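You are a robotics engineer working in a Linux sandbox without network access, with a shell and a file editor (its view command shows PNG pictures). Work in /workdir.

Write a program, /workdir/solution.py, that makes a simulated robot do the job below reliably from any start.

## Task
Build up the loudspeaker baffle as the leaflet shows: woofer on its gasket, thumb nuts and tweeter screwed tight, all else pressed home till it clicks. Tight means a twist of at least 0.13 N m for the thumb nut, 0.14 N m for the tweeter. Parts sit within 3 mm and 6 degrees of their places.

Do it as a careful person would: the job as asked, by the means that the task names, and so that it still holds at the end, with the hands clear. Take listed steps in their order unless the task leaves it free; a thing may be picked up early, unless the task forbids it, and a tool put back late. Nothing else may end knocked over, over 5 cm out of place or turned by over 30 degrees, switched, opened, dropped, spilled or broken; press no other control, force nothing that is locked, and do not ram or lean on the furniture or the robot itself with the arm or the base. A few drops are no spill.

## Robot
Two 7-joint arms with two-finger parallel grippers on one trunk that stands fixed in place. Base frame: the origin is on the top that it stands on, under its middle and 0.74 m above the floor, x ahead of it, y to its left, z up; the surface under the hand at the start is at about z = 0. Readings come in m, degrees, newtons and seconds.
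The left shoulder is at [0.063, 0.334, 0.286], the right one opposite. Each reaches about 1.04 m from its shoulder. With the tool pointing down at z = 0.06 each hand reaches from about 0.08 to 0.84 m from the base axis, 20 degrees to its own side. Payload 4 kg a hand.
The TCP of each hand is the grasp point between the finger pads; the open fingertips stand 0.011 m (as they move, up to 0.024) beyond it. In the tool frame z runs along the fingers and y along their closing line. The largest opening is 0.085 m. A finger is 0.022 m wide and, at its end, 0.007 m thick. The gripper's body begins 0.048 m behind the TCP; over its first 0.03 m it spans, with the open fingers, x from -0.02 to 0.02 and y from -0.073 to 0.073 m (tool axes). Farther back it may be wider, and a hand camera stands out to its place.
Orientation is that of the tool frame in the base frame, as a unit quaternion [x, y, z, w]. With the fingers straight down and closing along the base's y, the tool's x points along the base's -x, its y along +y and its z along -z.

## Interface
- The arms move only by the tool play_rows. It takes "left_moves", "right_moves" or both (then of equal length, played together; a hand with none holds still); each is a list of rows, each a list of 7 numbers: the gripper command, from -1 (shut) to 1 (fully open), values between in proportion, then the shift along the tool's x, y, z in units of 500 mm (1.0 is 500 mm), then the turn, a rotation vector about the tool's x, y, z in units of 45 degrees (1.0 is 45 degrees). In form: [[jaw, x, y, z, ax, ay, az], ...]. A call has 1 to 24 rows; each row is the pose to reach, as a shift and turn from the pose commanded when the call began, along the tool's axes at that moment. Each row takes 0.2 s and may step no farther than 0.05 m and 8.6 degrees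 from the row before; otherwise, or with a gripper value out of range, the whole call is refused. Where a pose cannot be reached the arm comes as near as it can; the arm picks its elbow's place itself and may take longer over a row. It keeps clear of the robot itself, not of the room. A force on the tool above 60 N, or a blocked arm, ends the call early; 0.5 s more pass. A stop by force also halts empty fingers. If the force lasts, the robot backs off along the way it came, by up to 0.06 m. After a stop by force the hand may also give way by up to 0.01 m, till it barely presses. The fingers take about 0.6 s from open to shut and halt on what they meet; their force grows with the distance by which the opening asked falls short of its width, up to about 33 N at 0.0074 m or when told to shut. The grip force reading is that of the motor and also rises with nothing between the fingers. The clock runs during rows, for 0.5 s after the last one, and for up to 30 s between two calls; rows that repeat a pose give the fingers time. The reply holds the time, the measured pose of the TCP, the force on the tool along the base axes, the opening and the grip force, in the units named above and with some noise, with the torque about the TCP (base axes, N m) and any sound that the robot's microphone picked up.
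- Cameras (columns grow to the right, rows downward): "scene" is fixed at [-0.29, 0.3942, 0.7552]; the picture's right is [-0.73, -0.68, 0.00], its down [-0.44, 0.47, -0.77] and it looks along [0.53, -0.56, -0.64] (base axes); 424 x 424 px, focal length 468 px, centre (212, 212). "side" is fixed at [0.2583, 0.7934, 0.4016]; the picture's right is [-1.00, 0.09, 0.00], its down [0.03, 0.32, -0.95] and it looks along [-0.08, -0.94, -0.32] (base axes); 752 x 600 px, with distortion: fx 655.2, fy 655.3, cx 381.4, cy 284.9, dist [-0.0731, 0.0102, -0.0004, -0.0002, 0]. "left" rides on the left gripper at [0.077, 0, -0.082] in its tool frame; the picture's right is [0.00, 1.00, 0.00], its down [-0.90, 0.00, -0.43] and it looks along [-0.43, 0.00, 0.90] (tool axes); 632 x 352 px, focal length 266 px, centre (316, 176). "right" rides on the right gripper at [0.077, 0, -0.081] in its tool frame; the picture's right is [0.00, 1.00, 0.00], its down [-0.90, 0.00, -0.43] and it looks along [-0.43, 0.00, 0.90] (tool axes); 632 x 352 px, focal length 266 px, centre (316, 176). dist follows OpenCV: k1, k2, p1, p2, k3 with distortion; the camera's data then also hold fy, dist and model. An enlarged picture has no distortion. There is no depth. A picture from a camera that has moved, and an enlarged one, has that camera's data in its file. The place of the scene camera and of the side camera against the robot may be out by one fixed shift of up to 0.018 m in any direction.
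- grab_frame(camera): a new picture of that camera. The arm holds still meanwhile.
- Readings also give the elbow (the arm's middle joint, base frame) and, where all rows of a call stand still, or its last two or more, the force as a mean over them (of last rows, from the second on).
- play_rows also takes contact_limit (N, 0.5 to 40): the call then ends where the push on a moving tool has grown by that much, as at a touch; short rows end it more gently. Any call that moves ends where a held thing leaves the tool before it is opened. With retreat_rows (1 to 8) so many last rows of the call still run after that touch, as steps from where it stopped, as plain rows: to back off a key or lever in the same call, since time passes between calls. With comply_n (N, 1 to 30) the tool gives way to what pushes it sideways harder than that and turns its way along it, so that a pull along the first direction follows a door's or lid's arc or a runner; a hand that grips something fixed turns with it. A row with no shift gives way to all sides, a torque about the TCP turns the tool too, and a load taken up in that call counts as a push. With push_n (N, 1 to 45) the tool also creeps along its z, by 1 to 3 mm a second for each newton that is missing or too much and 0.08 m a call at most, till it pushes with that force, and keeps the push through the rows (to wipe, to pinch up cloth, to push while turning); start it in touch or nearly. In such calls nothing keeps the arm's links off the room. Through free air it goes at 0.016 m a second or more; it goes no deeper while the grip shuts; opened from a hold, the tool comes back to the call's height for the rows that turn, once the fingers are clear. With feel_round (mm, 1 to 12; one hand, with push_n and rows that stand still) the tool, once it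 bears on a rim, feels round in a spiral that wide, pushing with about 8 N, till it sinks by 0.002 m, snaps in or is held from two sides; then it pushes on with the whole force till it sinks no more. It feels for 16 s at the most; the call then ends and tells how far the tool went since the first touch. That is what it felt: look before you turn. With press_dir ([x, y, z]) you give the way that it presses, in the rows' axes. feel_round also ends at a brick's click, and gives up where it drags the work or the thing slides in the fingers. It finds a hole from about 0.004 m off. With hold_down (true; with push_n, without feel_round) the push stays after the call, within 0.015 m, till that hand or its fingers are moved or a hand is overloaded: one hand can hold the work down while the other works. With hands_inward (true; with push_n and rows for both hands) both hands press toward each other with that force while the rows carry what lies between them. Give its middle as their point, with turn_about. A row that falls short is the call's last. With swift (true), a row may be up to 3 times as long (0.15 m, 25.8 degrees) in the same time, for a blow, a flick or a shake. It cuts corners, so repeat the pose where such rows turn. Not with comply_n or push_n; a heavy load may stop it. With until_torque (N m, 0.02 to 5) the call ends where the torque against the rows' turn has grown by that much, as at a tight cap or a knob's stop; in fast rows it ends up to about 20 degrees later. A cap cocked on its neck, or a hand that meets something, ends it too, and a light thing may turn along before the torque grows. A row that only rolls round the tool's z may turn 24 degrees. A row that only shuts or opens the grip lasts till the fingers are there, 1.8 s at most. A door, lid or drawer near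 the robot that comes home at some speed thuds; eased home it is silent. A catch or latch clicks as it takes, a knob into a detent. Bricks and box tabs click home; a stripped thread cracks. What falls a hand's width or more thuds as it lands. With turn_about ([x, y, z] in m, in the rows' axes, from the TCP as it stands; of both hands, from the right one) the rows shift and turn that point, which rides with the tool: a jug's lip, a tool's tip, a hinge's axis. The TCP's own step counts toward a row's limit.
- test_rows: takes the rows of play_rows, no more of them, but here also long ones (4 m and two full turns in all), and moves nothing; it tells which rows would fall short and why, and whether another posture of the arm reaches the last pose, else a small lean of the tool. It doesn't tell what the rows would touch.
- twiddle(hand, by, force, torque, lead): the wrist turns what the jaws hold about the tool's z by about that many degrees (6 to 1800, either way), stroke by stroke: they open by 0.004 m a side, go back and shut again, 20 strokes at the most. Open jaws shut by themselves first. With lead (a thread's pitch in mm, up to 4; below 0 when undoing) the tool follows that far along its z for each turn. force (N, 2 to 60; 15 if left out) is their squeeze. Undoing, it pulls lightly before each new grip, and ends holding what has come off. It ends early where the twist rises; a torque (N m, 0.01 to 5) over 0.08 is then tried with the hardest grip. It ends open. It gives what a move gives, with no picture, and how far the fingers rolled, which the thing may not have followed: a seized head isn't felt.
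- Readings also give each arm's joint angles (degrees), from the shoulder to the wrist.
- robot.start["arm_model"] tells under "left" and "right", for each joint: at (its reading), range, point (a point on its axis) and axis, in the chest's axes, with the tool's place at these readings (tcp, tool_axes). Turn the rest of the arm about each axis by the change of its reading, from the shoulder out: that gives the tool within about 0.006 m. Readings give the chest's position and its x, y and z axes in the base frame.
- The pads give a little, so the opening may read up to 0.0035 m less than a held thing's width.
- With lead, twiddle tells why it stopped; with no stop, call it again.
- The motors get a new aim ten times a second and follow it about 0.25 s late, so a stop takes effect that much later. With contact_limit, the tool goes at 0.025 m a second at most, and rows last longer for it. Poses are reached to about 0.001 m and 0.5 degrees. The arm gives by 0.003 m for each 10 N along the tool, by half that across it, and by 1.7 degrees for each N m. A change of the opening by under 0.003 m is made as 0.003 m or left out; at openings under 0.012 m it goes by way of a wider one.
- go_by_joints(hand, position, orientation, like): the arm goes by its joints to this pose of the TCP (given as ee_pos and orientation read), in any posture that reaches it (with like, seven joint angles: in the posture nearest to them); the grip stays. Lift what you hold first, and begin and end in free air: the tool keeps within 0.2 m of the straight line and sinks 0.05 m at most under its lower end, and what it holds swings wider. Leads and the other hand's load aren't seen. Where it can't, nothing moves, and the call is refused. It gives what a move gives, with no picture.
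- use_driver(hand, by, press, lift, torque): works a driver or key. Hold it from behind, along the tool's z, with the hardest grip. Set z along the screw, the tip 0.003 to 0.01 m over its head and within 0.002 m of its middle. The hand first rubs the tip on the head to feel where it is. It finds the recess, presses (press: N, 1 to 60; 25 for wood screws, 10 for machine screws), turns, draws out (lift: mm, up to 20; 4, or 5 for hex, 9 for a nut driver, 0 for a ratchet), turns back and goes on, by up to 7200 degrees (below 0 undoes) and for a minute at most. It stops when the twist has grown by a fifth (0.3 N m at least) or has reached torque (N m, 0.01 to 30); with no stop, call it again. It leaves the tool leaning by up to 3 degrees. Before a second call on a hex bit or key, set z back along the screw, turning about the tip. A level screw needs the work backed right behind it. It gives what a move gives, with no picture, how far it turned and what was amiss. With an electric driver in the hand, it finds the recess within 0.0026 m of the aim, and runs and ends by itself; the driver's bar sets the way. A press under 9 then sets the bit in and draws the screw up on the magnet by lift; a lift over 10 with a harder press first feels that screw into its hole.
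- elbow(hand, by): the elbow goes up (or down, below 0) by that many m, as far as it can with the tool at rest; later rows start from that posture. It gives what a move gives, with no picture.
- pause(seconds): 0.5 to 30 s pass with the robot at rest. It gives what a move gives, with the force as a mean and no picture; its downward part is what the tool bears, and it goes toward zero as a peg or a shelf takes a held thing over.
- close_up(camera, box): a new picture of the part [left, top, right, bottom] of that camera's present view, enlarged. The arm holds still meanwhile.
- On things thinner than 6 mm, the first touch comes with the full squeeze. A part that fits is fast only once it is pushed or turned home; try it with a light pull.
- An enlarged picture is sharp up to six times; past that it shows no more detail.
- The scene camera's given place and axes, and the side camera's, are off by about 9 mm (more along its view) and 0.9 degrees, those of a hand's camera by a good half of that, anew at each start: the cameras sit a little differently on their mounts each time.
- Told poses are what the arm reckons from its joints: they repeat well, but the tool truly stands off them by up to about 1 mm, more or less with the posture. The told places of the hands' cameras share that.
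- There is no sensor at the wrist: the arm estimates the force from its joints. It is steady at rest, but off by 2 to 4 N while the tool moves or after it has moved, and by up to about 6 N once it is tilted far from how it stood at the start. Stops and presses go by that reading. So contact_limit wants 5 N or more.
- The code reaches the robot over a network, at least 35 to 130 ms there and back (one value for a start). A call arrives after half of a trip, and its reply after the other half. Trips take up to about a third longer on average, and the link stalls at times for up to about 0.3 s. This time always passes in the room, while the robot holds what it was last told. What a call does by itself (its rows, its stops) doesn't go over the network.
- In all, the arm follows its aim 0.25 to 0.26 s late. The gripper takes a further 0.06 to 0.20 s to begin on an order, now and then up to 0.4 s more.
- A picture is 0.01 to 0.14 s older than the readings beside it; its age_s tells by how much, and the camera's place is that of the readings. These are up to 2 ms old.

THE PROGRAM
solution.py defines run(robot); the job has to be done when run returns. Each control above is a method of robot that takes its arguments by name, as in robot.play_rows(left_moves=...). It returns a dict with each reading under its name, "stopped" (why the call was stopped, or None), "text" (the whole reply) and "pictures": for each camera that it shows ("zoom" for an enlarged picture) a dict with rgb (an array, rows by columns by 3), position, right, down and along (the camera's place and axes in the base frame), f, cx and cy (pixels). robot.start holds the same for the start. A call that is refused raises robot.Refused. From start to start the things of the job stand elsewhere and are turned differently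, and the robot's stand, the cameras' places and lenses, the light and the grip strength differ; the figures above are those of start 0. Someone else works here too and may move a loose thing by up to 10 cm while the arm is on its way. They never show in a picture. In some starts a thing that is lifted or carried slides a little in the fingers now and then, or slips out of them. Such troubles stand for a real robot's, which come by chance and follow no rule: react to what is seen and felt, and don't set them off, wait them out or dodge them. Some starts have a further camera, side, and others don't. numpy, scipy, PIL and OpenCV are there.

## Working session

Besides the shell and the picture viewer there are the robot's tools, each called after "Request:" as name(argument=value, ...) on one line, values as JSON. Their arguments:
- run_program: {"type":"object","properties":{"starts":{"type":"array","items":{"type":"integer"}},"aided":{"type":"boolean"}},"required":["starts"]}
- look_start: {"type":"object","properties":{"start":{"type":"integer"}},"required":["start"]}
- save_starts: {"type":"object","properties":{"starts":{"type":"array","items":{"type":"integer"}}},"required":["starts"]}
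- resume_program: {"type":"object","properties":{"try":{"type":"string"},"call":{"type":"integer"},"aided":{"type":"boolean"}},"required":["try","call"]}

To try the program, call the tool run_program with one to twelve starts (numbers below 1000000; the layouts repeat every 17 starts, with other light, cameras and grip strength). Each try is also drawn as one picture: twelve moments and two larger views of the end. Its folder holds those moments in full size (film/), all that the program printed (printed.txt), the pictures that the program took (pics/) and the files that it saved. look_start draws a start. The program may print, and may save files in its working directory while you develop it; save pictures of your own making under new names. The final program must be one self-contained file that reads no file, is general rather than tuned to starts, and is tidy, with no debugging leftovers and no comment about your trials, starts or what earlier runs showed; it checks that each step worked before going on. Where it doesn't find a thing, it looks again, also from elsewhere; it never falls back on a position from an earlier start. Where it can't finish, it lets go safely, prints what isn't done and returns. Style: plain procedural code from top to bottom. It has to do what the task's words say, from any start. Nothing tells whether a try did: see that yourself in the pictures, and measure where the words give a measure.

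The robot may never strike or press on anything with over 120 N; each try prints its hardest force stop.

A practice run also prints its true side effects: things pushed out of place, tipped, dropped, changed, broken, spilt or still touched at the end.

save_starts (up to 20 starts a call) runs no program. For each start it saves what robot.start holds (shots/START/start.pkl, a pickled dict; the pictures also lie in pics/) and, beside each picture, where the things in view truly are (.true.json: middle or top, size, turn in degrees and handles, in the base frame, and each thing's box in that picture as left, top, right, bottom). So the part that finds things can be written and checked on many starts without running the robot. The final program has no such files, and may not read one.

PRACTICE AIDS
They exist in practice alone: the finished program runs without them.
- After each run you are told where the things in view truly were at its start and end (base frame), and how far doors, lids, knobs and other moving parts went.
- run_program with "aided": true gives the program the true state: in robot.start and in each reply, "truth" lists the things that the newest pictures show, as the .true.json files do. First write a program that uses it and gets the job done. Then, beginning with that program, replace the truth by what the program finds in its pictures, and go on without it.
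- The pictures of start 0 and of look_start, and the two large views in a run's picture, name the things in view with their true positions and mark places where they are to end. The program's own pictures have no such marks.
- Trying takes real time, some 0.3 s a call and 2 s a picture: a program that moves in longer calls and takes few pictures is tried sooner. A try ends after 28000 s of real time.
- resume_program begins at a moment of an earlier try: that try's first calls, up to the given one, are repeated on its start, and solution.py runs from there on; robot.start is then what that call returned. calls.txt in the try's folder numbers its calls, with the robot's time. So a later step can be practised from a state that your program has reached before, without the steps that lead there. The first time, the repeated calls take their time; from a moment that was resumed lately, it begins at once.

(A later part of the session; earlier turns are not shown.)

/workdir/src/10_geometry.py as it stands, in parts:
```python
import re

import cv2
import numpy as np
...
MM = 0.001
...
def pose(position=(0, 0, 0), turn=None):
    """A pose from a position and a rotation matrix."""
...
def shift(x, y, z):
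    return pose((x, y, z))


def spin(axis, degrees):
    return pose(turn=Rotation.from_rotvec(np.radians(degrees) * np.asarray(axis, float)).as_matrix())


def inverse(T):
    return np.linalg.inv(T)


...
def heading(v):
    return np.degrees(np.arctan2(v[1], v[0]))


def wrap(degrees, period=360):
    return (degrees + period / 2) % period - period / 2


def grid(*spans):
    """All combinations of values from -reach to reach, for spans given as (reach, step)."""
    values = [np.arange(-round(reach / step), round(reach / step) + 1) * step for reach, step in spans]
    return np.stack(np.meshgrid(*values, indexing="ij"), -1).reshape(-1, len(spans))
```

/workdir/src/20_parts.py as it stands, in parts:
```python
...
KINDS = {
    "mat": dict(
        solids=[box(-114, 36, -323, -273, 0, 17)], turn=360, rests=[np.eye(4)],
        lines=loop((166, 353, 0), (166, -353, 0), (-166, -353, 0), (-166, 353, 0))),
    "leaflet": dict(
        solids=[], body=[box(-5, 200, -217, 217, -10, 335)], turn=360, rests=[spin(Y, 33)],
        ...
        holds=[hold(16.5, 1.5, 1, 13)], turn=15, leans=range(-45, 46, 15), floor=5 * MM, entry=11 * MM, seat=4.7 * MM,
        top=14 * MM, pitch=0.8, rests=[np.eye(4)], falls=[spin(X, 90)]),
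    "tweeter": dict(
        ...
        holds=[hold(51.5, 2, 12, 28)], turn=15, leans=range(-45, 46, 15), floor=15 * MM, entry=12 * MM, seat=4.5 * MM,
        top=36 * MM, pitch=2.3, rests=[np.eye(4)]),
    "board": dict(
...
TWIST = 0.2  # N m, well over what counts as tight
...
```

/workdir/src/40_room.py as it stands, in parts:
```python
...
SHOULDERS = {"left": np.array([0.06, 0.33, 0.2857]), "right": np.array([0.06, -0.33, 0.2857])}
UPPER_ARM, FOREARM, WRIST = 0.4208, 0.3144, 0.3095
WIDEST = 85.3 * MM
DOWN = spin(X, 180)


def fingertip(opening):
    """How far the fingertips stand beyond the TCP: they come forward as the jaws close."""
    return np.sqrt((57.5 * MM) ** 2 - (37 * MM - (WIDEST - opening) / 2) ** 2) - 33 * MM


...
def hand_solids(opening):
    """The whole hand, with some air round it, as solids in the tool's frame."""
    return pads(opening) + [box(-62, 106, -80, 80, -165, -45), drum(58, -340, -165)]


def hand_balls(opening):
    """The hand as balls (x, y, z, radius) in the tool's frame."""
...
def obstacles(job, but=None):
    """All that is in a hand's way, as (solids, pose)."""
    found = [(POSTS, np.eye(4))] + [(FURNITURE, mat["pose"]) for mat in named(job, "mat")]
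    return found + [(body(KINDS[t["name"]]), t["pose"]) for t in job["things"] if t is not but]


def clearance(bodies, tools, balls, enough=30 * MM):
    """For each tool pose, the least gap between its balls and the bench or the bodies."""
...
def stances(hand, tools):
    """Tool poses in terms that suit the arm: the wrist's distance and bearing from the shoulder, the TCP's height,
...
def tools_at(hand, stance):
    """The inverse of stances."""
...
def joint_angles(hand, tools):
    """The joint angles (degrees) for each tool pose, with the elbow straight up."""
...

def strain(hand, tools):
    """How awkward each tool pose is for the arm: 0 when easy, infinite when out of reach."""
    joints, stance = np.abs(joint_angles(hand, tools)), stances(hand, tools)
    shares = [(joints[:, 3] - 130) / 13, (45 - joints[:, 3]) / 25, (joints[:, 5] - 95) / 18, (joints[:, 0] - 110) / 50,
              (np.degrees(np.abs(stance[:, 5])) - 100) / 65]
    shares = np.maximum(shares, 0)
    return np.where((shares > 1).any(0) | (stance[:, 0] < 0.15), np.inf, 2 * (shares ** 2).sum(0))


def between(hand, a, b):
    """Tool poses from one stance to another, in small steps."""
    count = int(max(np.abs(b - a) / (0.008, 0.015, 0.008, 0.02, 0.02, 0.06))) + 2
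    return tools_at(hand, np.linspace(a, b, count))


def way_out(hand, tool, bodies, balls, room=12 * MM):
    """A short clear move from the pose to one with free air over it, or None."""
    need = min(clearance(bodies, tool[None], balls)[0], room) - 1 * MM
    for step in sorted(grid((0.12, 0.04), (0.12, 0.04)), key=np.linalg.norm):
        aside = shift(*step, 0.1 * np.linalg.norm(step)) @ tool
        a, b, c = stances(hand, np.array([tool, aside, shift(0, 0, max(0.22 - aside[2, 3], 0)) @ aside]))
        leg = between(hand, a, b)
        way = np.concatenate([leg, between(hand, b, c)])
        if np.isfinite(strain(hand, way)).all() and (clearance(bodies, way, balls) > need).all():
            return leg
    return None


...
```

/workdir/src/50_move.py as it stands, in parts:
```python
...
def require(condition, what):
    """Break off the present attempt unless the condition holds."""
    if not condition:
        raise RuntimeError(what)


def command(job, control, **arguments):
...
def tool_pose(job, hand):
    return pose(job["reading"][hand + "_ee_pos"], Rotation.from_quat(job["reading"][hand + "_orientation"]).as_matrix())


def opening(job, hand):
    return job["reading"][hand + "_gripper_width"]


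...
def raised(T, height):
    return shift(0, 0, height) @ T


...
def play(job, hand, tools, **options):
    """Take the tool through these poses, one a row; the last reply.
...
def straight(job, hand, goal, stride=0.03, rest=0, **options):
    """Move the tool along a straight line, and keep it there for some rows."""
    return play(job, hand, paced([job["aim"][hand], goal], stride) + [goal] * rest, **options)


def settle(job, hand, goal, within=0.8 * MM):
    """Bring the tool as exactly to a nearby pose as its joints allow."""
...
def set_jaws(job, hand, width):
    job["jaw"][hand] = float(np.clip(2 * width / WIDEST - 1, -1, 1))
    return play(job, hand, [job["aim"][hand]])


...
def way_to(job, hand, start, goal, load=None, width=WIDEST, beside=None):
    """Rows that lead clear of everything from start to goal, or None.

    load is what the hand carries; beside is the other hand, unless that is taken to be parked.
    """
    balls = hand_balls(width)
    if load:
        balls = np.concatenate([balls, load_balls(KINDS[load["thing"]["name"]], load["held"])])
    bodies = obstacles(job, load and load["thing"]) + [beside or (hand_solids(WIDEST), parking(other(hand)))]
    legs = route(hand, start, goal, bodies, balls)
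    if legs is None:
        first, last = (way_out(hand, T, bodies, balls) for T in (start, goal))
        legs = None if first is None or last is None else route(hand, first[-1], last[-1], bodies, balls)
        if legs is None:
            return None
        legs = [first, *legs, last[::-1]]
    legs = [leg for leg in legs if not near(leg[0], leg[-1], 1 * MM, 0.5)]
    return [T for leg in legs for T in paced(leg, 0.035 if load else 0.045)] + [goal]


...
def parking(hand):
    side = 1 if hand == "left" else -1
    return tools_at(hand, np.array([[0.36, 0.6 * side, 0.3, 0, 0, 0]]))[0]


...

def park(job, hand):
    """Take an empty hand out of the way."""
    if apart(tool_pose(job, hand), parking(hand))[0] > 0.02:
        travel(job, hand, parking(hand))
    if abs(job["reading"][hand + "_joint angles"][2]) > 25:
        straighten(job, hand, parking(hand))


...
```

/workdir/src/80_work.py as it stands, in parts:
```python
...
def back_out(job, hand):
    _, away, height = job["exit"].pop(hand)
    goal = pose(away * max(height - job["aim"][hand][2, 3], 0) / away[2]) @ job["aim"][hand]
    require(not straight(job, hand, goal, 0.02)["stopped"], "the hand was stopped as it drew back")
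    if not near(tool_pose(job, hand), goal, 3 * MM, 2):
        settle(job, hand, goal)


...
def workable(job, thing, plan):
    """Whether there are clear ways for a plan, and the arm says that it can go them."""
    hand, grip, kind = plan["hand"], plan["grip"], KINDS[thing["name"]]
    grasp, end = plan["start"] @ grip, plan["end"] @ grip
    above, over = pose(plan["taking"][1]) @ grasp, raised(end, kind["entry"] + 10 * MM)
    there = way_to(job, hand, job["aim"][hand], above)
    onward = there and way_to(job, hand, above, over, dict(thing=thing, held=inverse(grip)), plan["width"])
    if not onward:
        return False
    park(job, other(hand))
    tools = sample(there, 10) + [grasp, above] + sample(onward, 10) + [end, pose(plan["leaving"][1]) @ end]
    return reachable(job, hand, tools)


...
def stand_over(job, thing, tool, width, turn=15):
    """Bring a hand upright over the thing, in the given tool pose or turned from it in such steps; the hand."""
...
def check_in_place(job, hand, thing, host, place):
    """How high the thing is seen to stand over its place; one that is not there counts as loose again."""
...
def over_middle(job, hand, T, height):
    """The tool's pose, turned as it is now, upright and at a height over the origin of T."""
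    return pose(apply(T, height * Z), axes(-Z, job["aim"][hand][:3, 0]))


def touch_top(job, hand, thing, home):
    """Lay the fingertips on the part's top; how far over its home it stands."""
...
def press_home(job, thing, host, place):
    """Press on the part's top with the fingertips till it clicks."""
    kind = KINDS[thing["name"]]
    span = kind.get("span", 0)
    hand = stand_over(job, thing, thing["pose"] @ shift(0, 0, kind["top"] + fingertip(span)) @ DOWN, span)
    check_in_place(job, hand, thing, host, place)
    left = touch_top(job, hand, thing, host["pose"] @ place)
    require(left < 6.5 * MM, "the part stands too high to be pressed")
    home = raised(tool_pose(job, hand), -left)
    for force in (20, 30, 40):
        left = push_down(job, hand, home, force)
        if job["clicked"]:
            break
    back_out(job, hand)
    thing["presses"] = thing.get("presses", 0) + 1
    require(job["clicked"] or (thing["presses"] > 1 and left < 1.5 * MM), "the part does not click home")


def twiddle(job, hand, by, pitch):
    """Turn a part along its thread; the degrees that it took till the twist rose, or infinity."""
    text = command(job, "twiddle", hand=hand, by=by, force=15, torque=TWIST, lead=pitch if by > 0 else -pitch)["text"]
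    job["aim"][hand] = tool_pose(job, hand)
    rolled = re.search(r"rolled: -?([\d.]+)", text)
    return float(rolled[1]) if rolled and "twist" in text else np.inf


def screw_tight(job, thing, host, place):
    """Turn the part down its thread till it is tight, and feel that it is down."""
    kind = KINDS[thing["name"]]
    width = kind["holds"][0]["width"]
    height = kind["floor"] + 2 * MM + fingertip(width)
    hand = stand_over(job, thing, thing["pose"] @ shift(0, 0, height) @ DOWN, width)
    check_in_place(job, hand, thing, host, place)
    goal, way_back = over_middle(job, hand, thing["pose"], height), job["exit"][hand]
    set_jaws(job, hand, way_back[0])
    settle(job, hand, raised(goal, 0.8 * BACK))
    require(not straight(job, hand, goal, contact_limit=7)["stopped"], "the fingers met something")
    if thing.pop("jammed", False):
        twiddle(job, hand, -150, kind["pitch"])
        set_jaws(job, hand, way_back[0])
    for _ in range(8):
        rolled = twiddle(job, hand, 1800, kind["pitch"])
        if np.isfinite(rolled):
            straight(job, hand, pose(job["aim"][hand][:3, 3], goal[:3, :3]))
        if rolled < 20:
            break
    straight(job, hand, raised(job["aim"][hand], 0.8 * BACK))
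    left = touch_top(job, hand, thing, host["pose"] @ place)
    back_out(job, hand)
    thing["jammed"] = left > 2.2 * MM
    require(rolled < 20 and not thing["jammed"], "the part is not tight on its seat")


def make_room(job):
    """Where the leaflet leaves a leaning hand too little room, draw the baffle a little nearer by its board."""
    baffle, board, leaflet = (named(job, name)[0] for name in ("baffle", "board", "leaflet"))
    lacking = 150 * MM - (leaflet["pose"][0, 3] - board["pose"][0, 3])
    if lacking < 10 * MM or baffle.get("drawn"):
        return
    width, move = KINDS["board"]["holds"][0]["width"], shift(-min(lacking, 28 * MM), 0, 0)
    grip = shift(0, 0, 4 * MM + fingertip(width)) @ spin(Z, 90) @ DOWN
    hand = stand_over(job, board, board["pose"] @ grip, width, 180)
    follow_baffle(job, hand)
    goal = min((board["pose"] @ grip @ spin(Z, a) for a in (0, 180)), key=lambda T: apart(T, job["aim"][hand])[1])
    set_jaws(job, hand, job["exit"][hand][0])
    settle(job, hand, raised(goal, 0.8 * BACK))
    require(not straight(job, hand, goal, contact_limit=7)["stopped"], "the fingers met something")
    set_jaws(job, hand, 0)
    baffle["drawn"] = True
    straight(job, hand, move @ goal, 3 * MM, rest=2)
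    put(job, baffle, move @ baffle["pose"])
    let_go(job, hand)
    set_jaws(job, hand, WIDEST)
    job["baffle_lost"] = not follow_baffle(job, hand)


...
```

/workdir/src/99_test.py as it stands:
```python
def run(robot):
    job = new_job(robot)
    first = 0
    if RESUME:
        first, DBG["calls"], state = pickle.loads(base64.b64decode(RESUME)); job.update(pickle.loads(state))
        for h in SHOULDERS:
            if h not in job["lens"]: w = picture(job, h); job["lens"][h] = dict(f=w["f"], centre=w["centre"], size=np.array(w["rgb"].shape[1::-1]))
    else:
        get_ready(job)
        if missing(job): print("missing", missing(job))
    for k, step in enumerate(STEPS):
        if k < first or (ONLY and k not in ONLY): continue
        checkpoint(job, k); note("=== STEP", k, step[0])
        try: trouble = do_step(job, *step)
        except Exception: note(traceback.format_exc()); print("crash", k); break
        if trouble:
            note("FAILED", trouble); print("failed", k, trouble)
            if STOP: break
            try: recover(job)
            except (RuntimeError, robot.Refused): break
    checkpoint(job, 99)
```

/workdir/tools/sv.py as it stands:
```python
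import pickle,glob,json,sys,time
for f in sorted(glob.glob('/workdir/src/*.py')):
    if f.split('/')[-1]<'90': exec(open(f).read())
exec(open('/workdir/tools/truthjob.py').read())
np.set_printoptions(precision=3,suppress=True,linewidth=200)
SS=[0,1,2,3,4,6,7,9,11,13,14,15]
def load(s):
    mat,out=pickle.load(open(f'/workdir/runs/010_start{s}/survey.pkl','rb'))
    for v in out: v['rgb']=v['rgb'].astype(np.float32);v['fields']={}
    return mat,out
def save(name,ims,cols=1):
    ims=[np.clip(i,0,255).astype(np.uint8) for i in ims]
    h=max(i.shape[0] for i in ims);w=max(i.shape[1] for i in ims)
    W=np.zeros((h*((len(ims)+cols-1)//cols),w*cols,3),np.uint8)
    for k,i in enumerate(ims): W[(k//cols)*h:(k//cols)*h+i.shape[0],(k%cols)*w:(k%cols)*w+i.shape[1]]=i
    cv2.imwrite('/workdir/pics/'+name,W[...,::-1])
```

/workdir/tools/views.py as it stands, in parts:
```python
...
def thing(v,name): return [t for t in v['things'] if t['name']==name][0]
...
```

```bash
cd /workdir && cp -r src src_bak_0540 && python - <<'E'
s=open('src/40_room.py').read()
a=s.index('def strain(');b=s.index('def between(')
s=s[:a]+'''def toward_limits(hand, tools):
    """For each tool pose, how near the arm is to each of its limits: 0 when far from it, 1 at it."""
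    joints, stance = np.abs(joint_angles(hand, tools)), stances(hand, tools)
    return np.maximum([(joints[:, 3] - 130) / 13, (45 - joints[:, 3]) / 25, (joints[:, 5] - 95) / 18,
                       (joints[:, 0] - 110) / 50, (np.degrees(np.abs(stance[:, 5])) - 100) / 65,
                       (0.17 - stance[:, 0]) / 0.02], 0)


def strain(hand, tools):
    """How awkward each tool pose is for the arm: 0 when easy, infinite when out of reach."""
    shares = toward_limits(hand, tools)
    return np.where((shares > 1).any(0), np.inf, 2 * (shares ** 2).sum(0))


'''+s[b:]
a=s.index('def way_out(')
s=s[:a]+'''def way_out(hand, tool, bodies, balls):
    """A short clear move from the pose to one with free air over it, or None."""
    need = min(clearance(bodies, tool[None], balls)[0], ROOM) - 1 * MM
    for step in sorted(grid((0.12, 0.04), (0.12, 0.04)), key=np.linalg.norm):
        aside = shift(*step, 0.1 * np.linalg.norm(step)) @ tool
        a, b, c = stances(hand, np.array([tool, aside, shift(0, 0, max(0.22 - aside[2, 3], 0)) @ aside]))
        leg, upward = between(hand, a, b), between(hand, b, c)
        if np.isfinite(strain(hand, upward)).all() and (clearance(bodies, np.vstack([leg, upward]), balls) > need).all():
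            return leg
    return None


def route(hand, start, goal, bodies, balls):
    """The lowest way up, across and down from start to goal that keeps clear: its three legs, or None."""
    ends = np.array([start, goal])
    a, b = stances(hand, ends)
    gaps, limit = clearance(bodies, ends, balls), max(toward_limits(hand, ends).max(), 1) + 0.1
    for height in np.arange(min(a[2], b[2]), 0.42, 0.015):
        up, over = a.copy(), b.copy()
        up[2], over[2] = max(a[2], height), max(b[2], height)
        legs = [between(hand, a, up), between(hand, up, over), between(hand, over, b)]
        gone = np.linalg.norm(legs[1][:, None, :3, 3] - ends[:, :3, 3], axis=2)
        needs = [gaps[0], (gaps + 0.15 * gone).min(1), gaps[1]]
        if toward_limits(hand, np.vstack(legs)).max() < limit and all(
                (clearance(bodies, legs[k], balls) > np.minimum(needs[k], ROOM) - 1 * MM).all() for k in (1, 0, 2)):
            return legs
    return None


def drawn_in(hand, tool):
    """The high, upright pose near the shoulder from which the hand can swing round past the whole room."""
    return tools_at(hand, stances(hand, tool[None]) * (0, 1, 0, 0, 0, 1) + (0.36, 0, 0.3, 0, 0, 0))[0]


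def roundabout(hand, start, goal, bodies, balls):
    """The legs of a clear way that first gets out into free air at both ends, or None."""
    first, last = (way_out(hand, T, bodies, balls) for T in (start, goal))
    if first is None or last is None:
        return None
    for by_way_of in ([], [drawn_in(hand, first[-1]), drawn_in(hand, last[-1])]):
        stops = [first[-1], *by_way_of, last[-1]]
        parts = [route(hand, a, b, bodies, balls) for a, b in zip(stops, stops[1:])]
        if all(parts):
            return [first, *sum(parts, []), last[::-1]]
    return None
'''
s=s.replace("WIDEST = 85.3 * MM\n","WIDEST = 85.3 * MM\nROOM = 12 * MM  # kept round a hand on its way\n")
open('src/40_room.py','w').write(s)

s=open('src/50_move.py').read()
a=s.index('    legs = route(hand, start');b=s.index('    legs = [leg for leg')
s=s[:a]+'''    legs = route(hand, start, goal, bodies, balls) or roundabout(hand, start, goal, bodies, balls)
    if not legs:
        return None
'''+s[b:]
s=s.replace('''def park(job, hand):''','''def unwind(job, hand, tool):
    """Roll the hand back to a pose that it has had, the way that unwinds the wrist, and put its elbow up again."""
    wound = job["reading"][hand + "_joint angles"][6] * np.sign(SHOULDERS[hand][1])
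    angle = wrap(wound + heading((inverse(job["aim"][hand]) @ tool)[:2, 0])) - wound
    play(job, hand, [job["aim"][hand] @ spin(Z, a) for a in np.linspace(0, angle, int(abs(angle) / 20) + 2)])
    if abs(job["reading"][hand + "_joint angles"][2]) > 25:
        command(job, "elbow", hand=hand, by=0.3)
        job["aim"][hand] = tool_pose(job, hand)


def park(job, hand):''')
open('src/50_move.py','w').write(s)

s=open('src/80_work.py').read()
s=s.replace('''    require(not straight(job, hand, goal, 0.02)["stopped"], "the hand was stopped as it drew back")
''','''    stopped = straight(job, hand, goal, 0.02)["stopped"]
    require(not stopped or ("left the tool" in stopped and not job["load"]), "the hand was stopped as it drew back")
''')
s=s.replace("for force in (20, 30, 40):","for force in (18, 24, 30, 40):")
a=s.index('def twiddle(');b=s.index('def make_room(')
s=s[:a]+'''def twiddle(job, hand, by, pitch):
    """Turn a part along its thread; whether the twist rose to what is asked."""
    reply = command(job, "twiddle", hand=hand, by=by, force=15, torque=TWIST, lead=pitch if by > 0 else -pitch)
    job["aim"][hand] = tool_pose(job, hand)
    require(opening(job, hand) > 10 * MM, "the fingers did not get the part")
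    return "twist" in (reply["stopped"] or "")


def nip_up(job, hand, degrees):
    """Give a part that has met its seat a last small turn with the hardest grip."""
    set_jaws(job, hand, 0)
    play(job, hand, [job["aim"][hand] @ spin(Z, a) for a in np.arange(2, degrees + 1, 2)])


def screw_tight(job, thing, host, place):
    """Turn the part down its thread till it is tight, and feel that it is down."""
    kind = KINDS[thing["name"]]
    width = kind["holds"][0]["width"]
    height = kind["floor"] + 2 * MM + fingertip(width)
    hand = stand_over(job, thing, thing["pose"] @ shift(0, 0, height) @ DOWN, width)
    check_in_place(job, hand, thing, host, place)
    goal, gap = over_middle(job, hand, thing["pose"], height), job["exit"][hand][0]
    set_jaws(job, hand, gap)
    settle(job, hand, raised(goal, 0.8 * BACK))
    require(not straight(job, hand, goal, contact_limit=7)["stopped"], "the fingers met something")
    try:
        if thing.pop("jammed", False):
            twiddle(job, hand, -150, kind["pitch"])
            set_jaws(job, hand, gap)
        tight = any(twiddle(job, hand, 1800, kind["pitch"]) for _ in range(5))
        if tight:
            unwind(job, hand, goal)
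            nip_up(job, hand, kind["nip"])
    finally:
        set_jaws(job, hand, gap)
        straight(job, hand, raised(job["aim"][hand], 0.8 * BACK))
        unwind(job, hand, goal)
    left = touch_top(job, hand, thing, host["pose"] @ place)
    back_out(job, hand)
    thing.update(pose=raised(host["pose"] @ place, max(left, 0)), jammed=left > 2.2 * MM)
    require(tight and not thing["jammed"], "the part is not tight on its seat")


'''+s[b:]
open('src/80_work.py','w').write(s)
s=open('src/20_parts.py').read()
s=s.replace("top=14 * MM, pitch=0.8,","top=14 * MM, pitch=0.8, nip=24,").replace("top=36 * MM, pitch=2.3,","top=36 * MM, pitch=2.3, nip=8,")
open('src/20_parts.py','w').write(s)
E
cat > src/96_torque.py <<'E'
def true_yaws(job, hand):
    t = command(job, "grab_frame", camera=hand).get("truth", []); p = tool_pose(job, hand)[:2, 3]
    a = [x["yaw"] for x in t if ("nut" in x["name"] or "tweeter" in x["name"]) and np.linalg.norm(np.array(x["centre"][:2]) - p) < 0.01]
    b = [x["yaw"] for x in t if "baffle" in x["name"]]
    return a[:1], b[:1]
def nip_up(job, hand, degrees):
    nut = degrees > 15
    set_jaws(job, hand, 0); set_jaws(job, hand, 0); base = tool_pose(job, hand); q = 0.1
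    def at_(): return heading((inverse(base) @ tool_pose(job, hand))[:2, 0])
    def go(a):
        d = a - at_(); play(job, hand, [job["aim"][hand] @ spin(Z, x) for x in np.linspace(0, d, int(abs(d) / 4) + 2)[1:]])
    out = ["first %s" % (true_yaws(job, hand),)]
    for a in ((-80, -40, -20, 0, 15, 30) if nut else (-60, -20, -10, 0, 8, 16, 24)):
        qs = []
        for k in range(9):
            go(a - 3); command(job, "pause", seconds=1.0)
            r = play(job, hand, [job["aim"][hand] @ spin(Z, x) for x in np.arange(1, 7)], until_torque=round(q, 2))
            qs.append(q); q = max(0.02, q + (0.04 if r["stopped"] else -0.04) * (2 if k < 2 else 1))
        out.append("%d: %.2f %s" % (a, np.mean(qs[3:] + [q]), true_yaws(job, hand)))
    print("nut" if nut else "tweeter", hand, "; ".join(out))
E
cat src/99_test.py >> src/96_torque.py; python tools/build.py --only 0,1,2,6 --test 96_torque
cat > /tmp/t2.py <<'E'
exec(open('/workdir/tools/sv.py').read())
for run in ('017_start21','017_start22'):
    job=pickle.loads(pickle.load(open(f'/workdir/runs/{run}/state.pkl','rb'))[0][99][1]);h='left';t=time.time()
    w=way_to(job,h,job['aim'][h],parking(h),None,0.033);print(len(w),toward_limits(h,np.array(w)).max(),time.time()-t)
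E
python /tmp/t2.py
```

```text
26 0.0 0.22595977783203125Traceback (most recent call last):
  File "/tmp/t2.py", line 4, in <module>
    w=way_to(job,h,job['aim'][h],parking(h),None,0.033);print(len(w),toward_limits(h,np.array(w)).max(),time.time()-t)
                                                              ~~~^^^
TypeError: object of type 'NoneType' has no len()
```

Request:
run_program(starts=[20,21,25], aided=true)

```text
start 20: the program ran to its end; ended at 995 s after 569 calls; force stops 0; side effects: none; picture: runs/021_start20/film.png
truly, at the start (base frame, m): loudspeaker baffle middle [0.322, -0.04, 0.018], turned -90.0 degrees; woofer gasket middle [0.219, 0.213, 0.01], turned 103.0 degrees; woofer middle [0.413, 0.207, 0.026], turned -93.0 degrees; thumb nut middle [0.452, 0.082, 0.007], turned -70.0 degrees; thumb nut middle [0.177, -0.076, 0.007], turned -52.0 degrees; thumb nut middle [0.096, -0.018, 0.007], turned -19.0 degrees; thumb nut middle [0.148, 0.036, 0.007], turned -158.0 degrees; tweeter middle [0.544, -0.317, 0.018], turned 80.0 degrees; port tube middle [0.452, -0.22, 0.017], turned 155.0 degrees; port tube middle [0.411, -0.276, 0.017], turned 171.0 degrees; crossover board middle [0.242, -0.255, 0.013], turned 89.0 degrees; large coil middle [0.419, -0.36, 0.01], turned -159.0 degrees; small coil middle [0.112, -0.126, 0.01], turned -105.0 degrees; bass capacitor middle [0.449, -0.067, 0.007], turned -171.0 degrees; treble capacitor middle [0.455, -0.137, 0.005], turned -62.0 degrees; ceramic resistor middle [0.101, -0.224, 0.005], turned -78.0 degrees
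truly, at the end (base frame, m): loudspeaker baffle middle [0.331, -0.041, 0.018], turned -111.0 degrees; woofer gasket middle [0.361, 0.033, 0.02], turned 68.0 degrees; woofer middle [0.359, 0.034, 0.047], turned -111.0 degrees; thumb nut middle [0.333, 0.095, 0.031], turned -138.0 degrees; thumb nut middle [0.096, -0.018, 0.007], turned -19.0 degrees; thumb nut middle [0.148, 0.036, 0.007], turned -158.0 degrees; tweeter middle [0.32, -0.069, 0.024], turned 103.0 degrees; port tube middle [0.452, -0.22, 0.017], turned 155.0 degrees; port tube middle [0.411, -0.276, 0.017], turned 171.0 degrees; crossover board middle [0.242, -0.255, 0.013], turned 89.0 degrees; large coil middle [0.419, -0.36, 0.01], turned -159.0 degrees; small coil middle [0.112, -0.126, 0.01], turned -105.0 degrees; bass capacitor middle [0.449, -0.067, 0.007], turned -171.0 degrees; treble capacitor middle [0.455, -0.137, 0.005], turned -62.0 degrees; ceramic resistor middle [0.101, -0.224, 0.005], turned -78.0 degrees; leaflet middle [0.593, -0.04, 0.133], turned -90.0 degrees
nut left first ([-116.0], [-90.0]); -80: 0.07 ([-35.0], [-90.0]); -40: 0.06 ([-71.0], [-90.0]); -20: 0.05 ([-96.0], [-90.0]); 0: 0.17 ([-112.0], [-90.0]); 15: 0.16 ([-118.0], [-90.0]); 30: 0.11 ([-117.0], [-90.0])
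tweeter right first ([130.0], [-90.0]); -60: 0.05 ([-169.0], [-90.0]); -20: 0.10 ([148.0], [-90.0]); -10: 0.19 ([136.0], [-90.0]); 0: 0.26 ([129.0], [-90.0]); 8: 0.47 ([119.0], [-96.0]); 16: 0.29 ([115.0], [-104.0]); 24: 0.40 ([103.0], [-111.0])

start 21: the program ran to its end; ended at 1023 s after 565 calls; force stops 0; side effects: none; picture: runs/021_start21/film.png
truly, at the start (base frame, m): loudspeaker baffle middle [0.431, -0.303, 0.018], turned -92.0 degrees; woofer gasket middle [0.241, -0.034, 0.01], turned 101.0 degrees; woofer middle [0.469, -0.008, 0.026], turned -88.0 degrees; thumb nut middle [0.137, -0.288, 0.007], turned -11.0 degrees; thumb nut middle [0.308, -0.292, 0.007], turned 52.0 degrees; thumb nut middle [0.296, -0.207, 0.007], turned 66.0 degrees; thumb nut middle [0.24, -0.269, 0.007], turned -96.0 degrees; tweeter middle [0.474, -0.524, 0.018], turned -127.0 degrees; port tube middle [0.606, -0.57, 0.017], turned 142.0 degrees; port tube middle [0.236, -0.373, 0.017], turned -31.0 degrees; crossover board middle [0.31, -0.508, 0.013], turned -90.0 degrees; large coil middle [0.131, -0.435, 0.01], turned 161.0 degrees; small coil middle [0.192, -0.476, 0.01], turned 156.0 degrees; bass capacitor middle [0.482, -0.632, 0.007], turned 90.0 degrees; treble capacitor middle [0.114, -0.526, 0.005], turned -6.0 degrees; ceramic resistor middle [0.318, -0.654, 0.005], turned -14.0 degrees
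truly, at the end (base frame, m): loudspeaker baffle middle [0.427, -0.302, 0.018], turned -106.0 degrees; woofer gasket middle [0.45, -0.227, 0.02], turned 39.0 degrees; woofer middle [0.449, -0.224, 0.047], turned -106.0 degrees; thumb nut middle [0.137, -0.288, 0.007], turned -11.0 degrees; thumb nut middle [0.308, -0.292, 0.007], turned 52.0 degrees; thumb nut middle [0.296, -0.207, 0.007], turned 66.0 degrees; thumb nut middle [0.416, -0.166, 0.031], turned -110.0 degrees; tweeter middle [0.419, -0.33, 0.024], turned -107.0 degrees; port tube middle [0.606, -0.57, 0.017], turned 142.0 degrees; port tube middle [0.236, -0.373, 0.017], turned -31.0 degrees; crossover board middle [0.31, -0.508, 0.013], turned -90.0 degrees; large coil middle [0.131, -0.435, 0.01], turned 161.0 degrees; small coil middle [0.192, -0.476, 0.01], turned 156.0 degrees; bass capacitor middle [0.482, -0.632, 0.007], turned 90.0 degrees; treble capacitor middle [0.114, -0.526, 0.005], turned -6.0 degrees; ceramic resistor middle [0.318, -0.654, 0.005], turned -14.0 degrees
nut left first ([-116.0], [-92.0]); -80: 0.05 ([-39.0], [-92.0]); -40: 0.09 ([-84.0], [-92.0]); -20: 0.12 ([-101.0], [-92.0]); 0: 0.12 ([-98.0], [-92.0]); 15: 0.19 ([-115.0], [-92.0]); 30: 0.15 ([-128.0], [-92.0])
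tweeter right first ([-88.0], [-92.0]); -60: 0.10 ([-31.0], [-92.0]); -20: 0.16 ([-68.0], [-92.0]); -10: 0.23 ([-81.0], [-92.0]); 0: 0.29 ([-88.0], [-92.0]); 8: 0.35 ([-98.0], [-97.0]); 16: 0.60 ([-105.0], [-104.0]); 24: 0.67 ([-107.0], [-106.0])

start 25: the program ran to its end; ended at 988 s after 551 calls; force stops 0; side effects: none; picture: runs/021_start25/film.png
truly, at the start (base frame, m): loudspeaker baffle middle [0.372, -0.19, 0.018], turned -90.0 degrees; woofer gasket middle [0.297, 0.065, 0.01], turned 90.0 degrees; woofer middle [0.464, 0.074, 0.026], turned -93.0 degrees; thumb nut middle [0.122, -0.273, 0.007], turned 12.0 degrees; thumb nut middle [0.497, -0.082, 0.007], turned -118.0 degrees; thumb nut middle [0.141, -0.089, 0.007], turned -163.0 degrees; thumb nut middle [0.226, -0.059, 0.007], turned -19.0 degrees; tweeter middle [0.468, -0.466, 0.018], turned -81.0 degrees; port tube middle [0.494, -0.368, 0.017], turned -97.0 degrees; port tube middle [0.582, -0.487, 0.017], turned 159.0 degrees; crossover board middle [0.288, -0.416, 0.013], turned -90.0 degrees; large coil middle [0.222, -0.273, 0.01], turned 120.0 degrees; small coil middle [0.121, -0.206, 0.01], turned -5.0 degrees; bass capacitor middle [0.239, -0.345, 0.007], turned 121.0 degrees; treble capacitor middle [0.098, -0.441, 0.005], turned 105.0 degrees; ceramic resistor middle [0.505, -0.278, 0.005], turned -73.0 degrees
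truly, at the end (base frame, m): loudspeaker baffle middle [0.376, -0.191, 0.018], turned -113.0 degrees; woofer gasket middle [0.41, -0.119, 0.02], turned 68.0 degrees; woofer middle [0.408, -0.118, 0.047], turned -113.0 degrees; thumb nut middle [0.122, -0.273, 0.007], turned 12.0 degrees; thumb nut middle [0.383, -0.055, 0.031], turned 170.0 degrees; thumb nut middle [0.141, -0.089, 0.007], turned -163.0 degrees; thumb nut middle [0.226, -0.059, 0.007], turned -19.0 degrees; tweeter middle [0.365, -0.219, 0.024], turned -71.0 degrees; port tube middle [0.494, -0.368, 0.017], turned -97.0 degrees; port tube middle [0.582, -0.487, 0.017], turned 159.0 degrees; crossover board middle [0.288, -0.416, 0.013], turned -90.0 degrees; large coil middle [0.222, -0.273, 0.01], turned 120.0 degrees; small coil middle [0.121, -0.206, 0.01], turned -5.0 degrees; bass capacitor middle [0.239, -0.345, 0.007], turned 121.0 degrees; treble capacitor middle [0.098, -0.441, 0.005], turned 105.0 degrees; ceramic resistor middle [0.505, -0.278, 0.005], turned -73.0 degrees
nut right first ([-145.0], [-90.0]); -80: 0.09 ([-76.0], [-90.0]); -40: 0.15 ([-120.0], [-90.0]); -20: 0.23 ([-137.0], [-90.0]); 0: 0.25 ([-157.0], [-90.0]); 15: 0.34 ([-171.0], [-90.0]); 30: 0.27 ([175.0], [-92.0])
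tweeter right first ([-48.0], [-92.0]); -60: 0.10 ([11.0], [-92.0]); -20: 0.11 ([-30.0], [-92.0]); -10: 0.19 ([-41.0], [-92.0]); 0: 0.24 ([-46.0], [-92.0]); 8: 0.50 ([-58.0], [-98.0]); 16: 0.33 ([-64.0], [-106.0]); 24: 0.34 ([-71.0], [-113.0])
```

```bash
cd /workdir && cat > /tmp/t2.py <<'E'
exec(open('/workdir/tools/sv.py').read())
job=pickle.loads(pickle.load(open(f'/workdir/runs/017_start22/state.pkl','rb'))[0][99][1]);h='left'
bodies=obstacles(job)+[(hand_solids(WIDEST),parking('right'))];balls=hand_balls(0.033)
T=job['aim'][h];f=way_out(h,T,bodies,balls);print(f[-1][:3,3]);H=drawn_in(h,f[-1]);print(H[:3,3],clearance(bodies,H[None],balls),toward_limits(h,H[None]).T)
print(route(h,f[-1],H,bodies,balls) is not None,route(h,H,parking(h),bodies,balls) is not None)
a,b=stances(h,np.array([f[-1],H]));L=between(h,a,b);print(clearance(bodies,L,balls)[::3],toward_limits(h,L).max(0)[::3])
E
python /tmp/t2.py
```

```text
[ 0.19  -0.416  0.081]
[ 0.129 -0.023  0.3  ] [0.03] [[0. 0. 0. 0. 0. 0.]]
False True
[ 0.019 -0.001 -0.015 -0.019 -0.011 -0.002  0.004  0.017  0.03   0.03   0.03   0.03   0.03   0.03 ] [0.058 0.    0.    0.    0.    0.    0.    0.    0.    0.    0.    0.    0.    0.   ]
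```

```bash
cd /workdir && python - <<'E'
s=open('src/40_room.py').read()
a=s.index('def way_out(');b=s.index('def route(')
s=s[:a]+'''def ways_out(hand, tool, bodies, balls):
    """Short clear moves from the pose to one with free air over it, the shortest first."""
    need = min(clearance(bodies, tool[None], balls)[0], ROOM) - 1 * MM
    for step in sorted(grid((0.12, 0.04), (0.12, 0.04)), key=np.linalg.norm):
        aside = shift(*step, 0.1 * np.linalg.norm(step)) @ tool
        a, b, c = stances(hand, np.array([tool, aside, shift(0, 0, max(0.22 - aside[2, 3], 0)) @ aside]))
        leg, upward = between(hand, a, b), between(hand, b, c)
        if np.isfinite(strain(hand, upward)).all() and (clearance(bodies, np.vstack([leg, upward]), balls) > need).all():
            yield leg


'''+s[b:s.index('def drawn_in(')]+'''def way_up(hand, tool, bodies, balls):
    """The legs of a clear way to a high pose near the shoulder, from which the hand can swing past the whole room."""
    for leg in islice(ways_out(hand, tool, bodies, balls), 10):
        drawn_in = tools_at(hand, stances(hand, leg[-1:]) * (0, 1, 0, 0, 0, 1) + (0.36, 0, 0.3, 0, 0, 0))[0]
        legs = route(hand, leg[-1], drawn_in, bodies, balls)
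        if legs:
            return [leg, *legs]
    return None


def roundabout(hand, start, goal, bodies, balls):
    """The legs of a clear way that first gets out into free air at both ends, or None."""
    first, last = (next(ways_out(hand, T, bodies, balls), None) for T in (start, goal))
    if first is None or last is None:
        return None
    across = route(hand, first[-1], last[-1], bodies, balls)
    if across:
        return [first, *across, last[::-1]]
    up, down = (way_up(hand, T, bodies, balls) for T in (start, goal))
    across = up and down and route(hand, up[-1][-1], down[-1][-1], bodies, balls)
    return across and [*up, *across, *(leg[::-1] for leg in down[::-1])]
'''
open('src/40_room.py','w').write(s)
s=open('src/10_geometry.py').read()
s=s.replace("import re\n","import re\nfrom itertools import islice\n",1)
open('src/10_geometry.py','w').write(s)
s=open('src/80_work.py').read()
s=s.replace('''    if not onward:
        return False
''','''    if not onward or not all(way_to(job, hand, T, parking(hand)) for T in (above, pose(plan["leaving"][1]) @ end)):
        return False
''')
s=s.replace("for _ in range(5))\n        if tight:","for _ in range(4))\n        if tight:")
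s=s.replace("np.arange(2, degrees + 1, 2)","np.arange(4, degrees + 1, 4)")
open('src/80_work.py','w').write(s)
s=open('src/20_parts.py').read()
s=s.replace("nip=24,","nip=40,").replace("nip=8,","nip=4,")
open('src/20_parts.py','w').write(s)
E
cat tools/plantest.py | head -40; cat > /tmp/t2.py <<'E'
exec(open('/workdir/tools/sv.py').read())
for run in ('017_start21','017_start22'):
    job=pickle.loads(pickle.load(open(f'/workdir/runs/{run}/state.pkl','rb'))[0][99][1]);h='left';t=time.time()
    w=way_to(job,h,job['aim'][h],parking(h),None,0.033);print(len(w),toward_limits(h,np.array(w)).max(),time.time()-t)
E
python /tmp/t2.py
```

```text
exec(open('/workdir/tools/truthjob2.py').read())
def tilt(T): return int(round(np.degrees(np.arccos(np.clip(-T[2,2],-1,1)))))*(1 if T[2,0]>0 else -1)
def rd(job,hand,T,w):
    job['reading'].update({hand+'_ee_pos':T[:3,3],hand+'_orientation':Rotation.from_matrix(T[:3,:3]).as_quat(),hand+'_gripper_width':w});job['aim'][hand]=T
reachable=lambda *a:True
def travel(job,hand,T,load=None): rd(job,hand,T,WIDEST)
for s in map(int,sys.argv[1:]):
    job=layout(s);job.update(reading={},aim={},jaw={});out=[];t0=time.time()
    for name,host,place,how in STEPS:
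        c=[t for t in job['things'] if t['name']==name and not t['host']]
        if not c: out.append(name+':-');continue
        th=c[0];goal=[t for t in job['things'] if t['name']==host][0]['pose']@place;d=name[:4]+':';show=False
        for k in range(3):
            P=plans_for(job,th,goal);p=None
            for n,q in enumerate(P[:25]):
                a=pose(q['taking'][1])@q['start']@q['grip'];b=raised(q['end'],KINDS[name]['entry']+.01)@q['grip']
                if way_to(job,q['hand'],parking(q['hand']),a) and way_to(job,q['hand'],a,b,dict(thing=th,held=inverse(q['grip'])),q['width']): p=q;break
            if not p: d+='NONE%d(%.2f,%.2f)'%(len(P),*th['pose'][:2,3]);show=True;break
            d+='%s%d/%d(%.0f)%s'%(p['hand'][0].upper(),tilt(p['start']@p['grip']),tilt(p['end']@p['grip']),p['cost'],'#%d'%n if n else '')
            show|=bool(n) or p['cost']>8 or not p['final'] or name[-2:]=='or'
            th['pose']=p['end'];th['ground']=0
            if p['final']:
                if abs(tilt(b))>20:
                    h=other(p['hand']);rd(job,p['hand'],b,p['width']);rd(job,h,parking(h),WIDEST);th['pose']=b@inverse(p['grip']);job['load']=dict(p,thing=th)
                    t1=time.time();w=watch(job,p['end']);e=(job['aim'][h]@MOUNT)[:3,3]-p['end'][:3,3];show=True
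                    d+='[%d,%d,%d %.1fs]'%(heading(e),np.degrees(np.arcsin(unit(e)[2])),np.linalg.norm(e)*1000,time.time()-t1) if w else '[NOWATCH]'
                break
            d+='>'
        th['pose']=goal;th['host']=1
        if show: out.append(d)
    print(s,'%.0fs'%(time.time()-t0),' '.join(out),flush=True)
26 0.0 0.20786786079406738
31 0.0 0.25252461433410645
```

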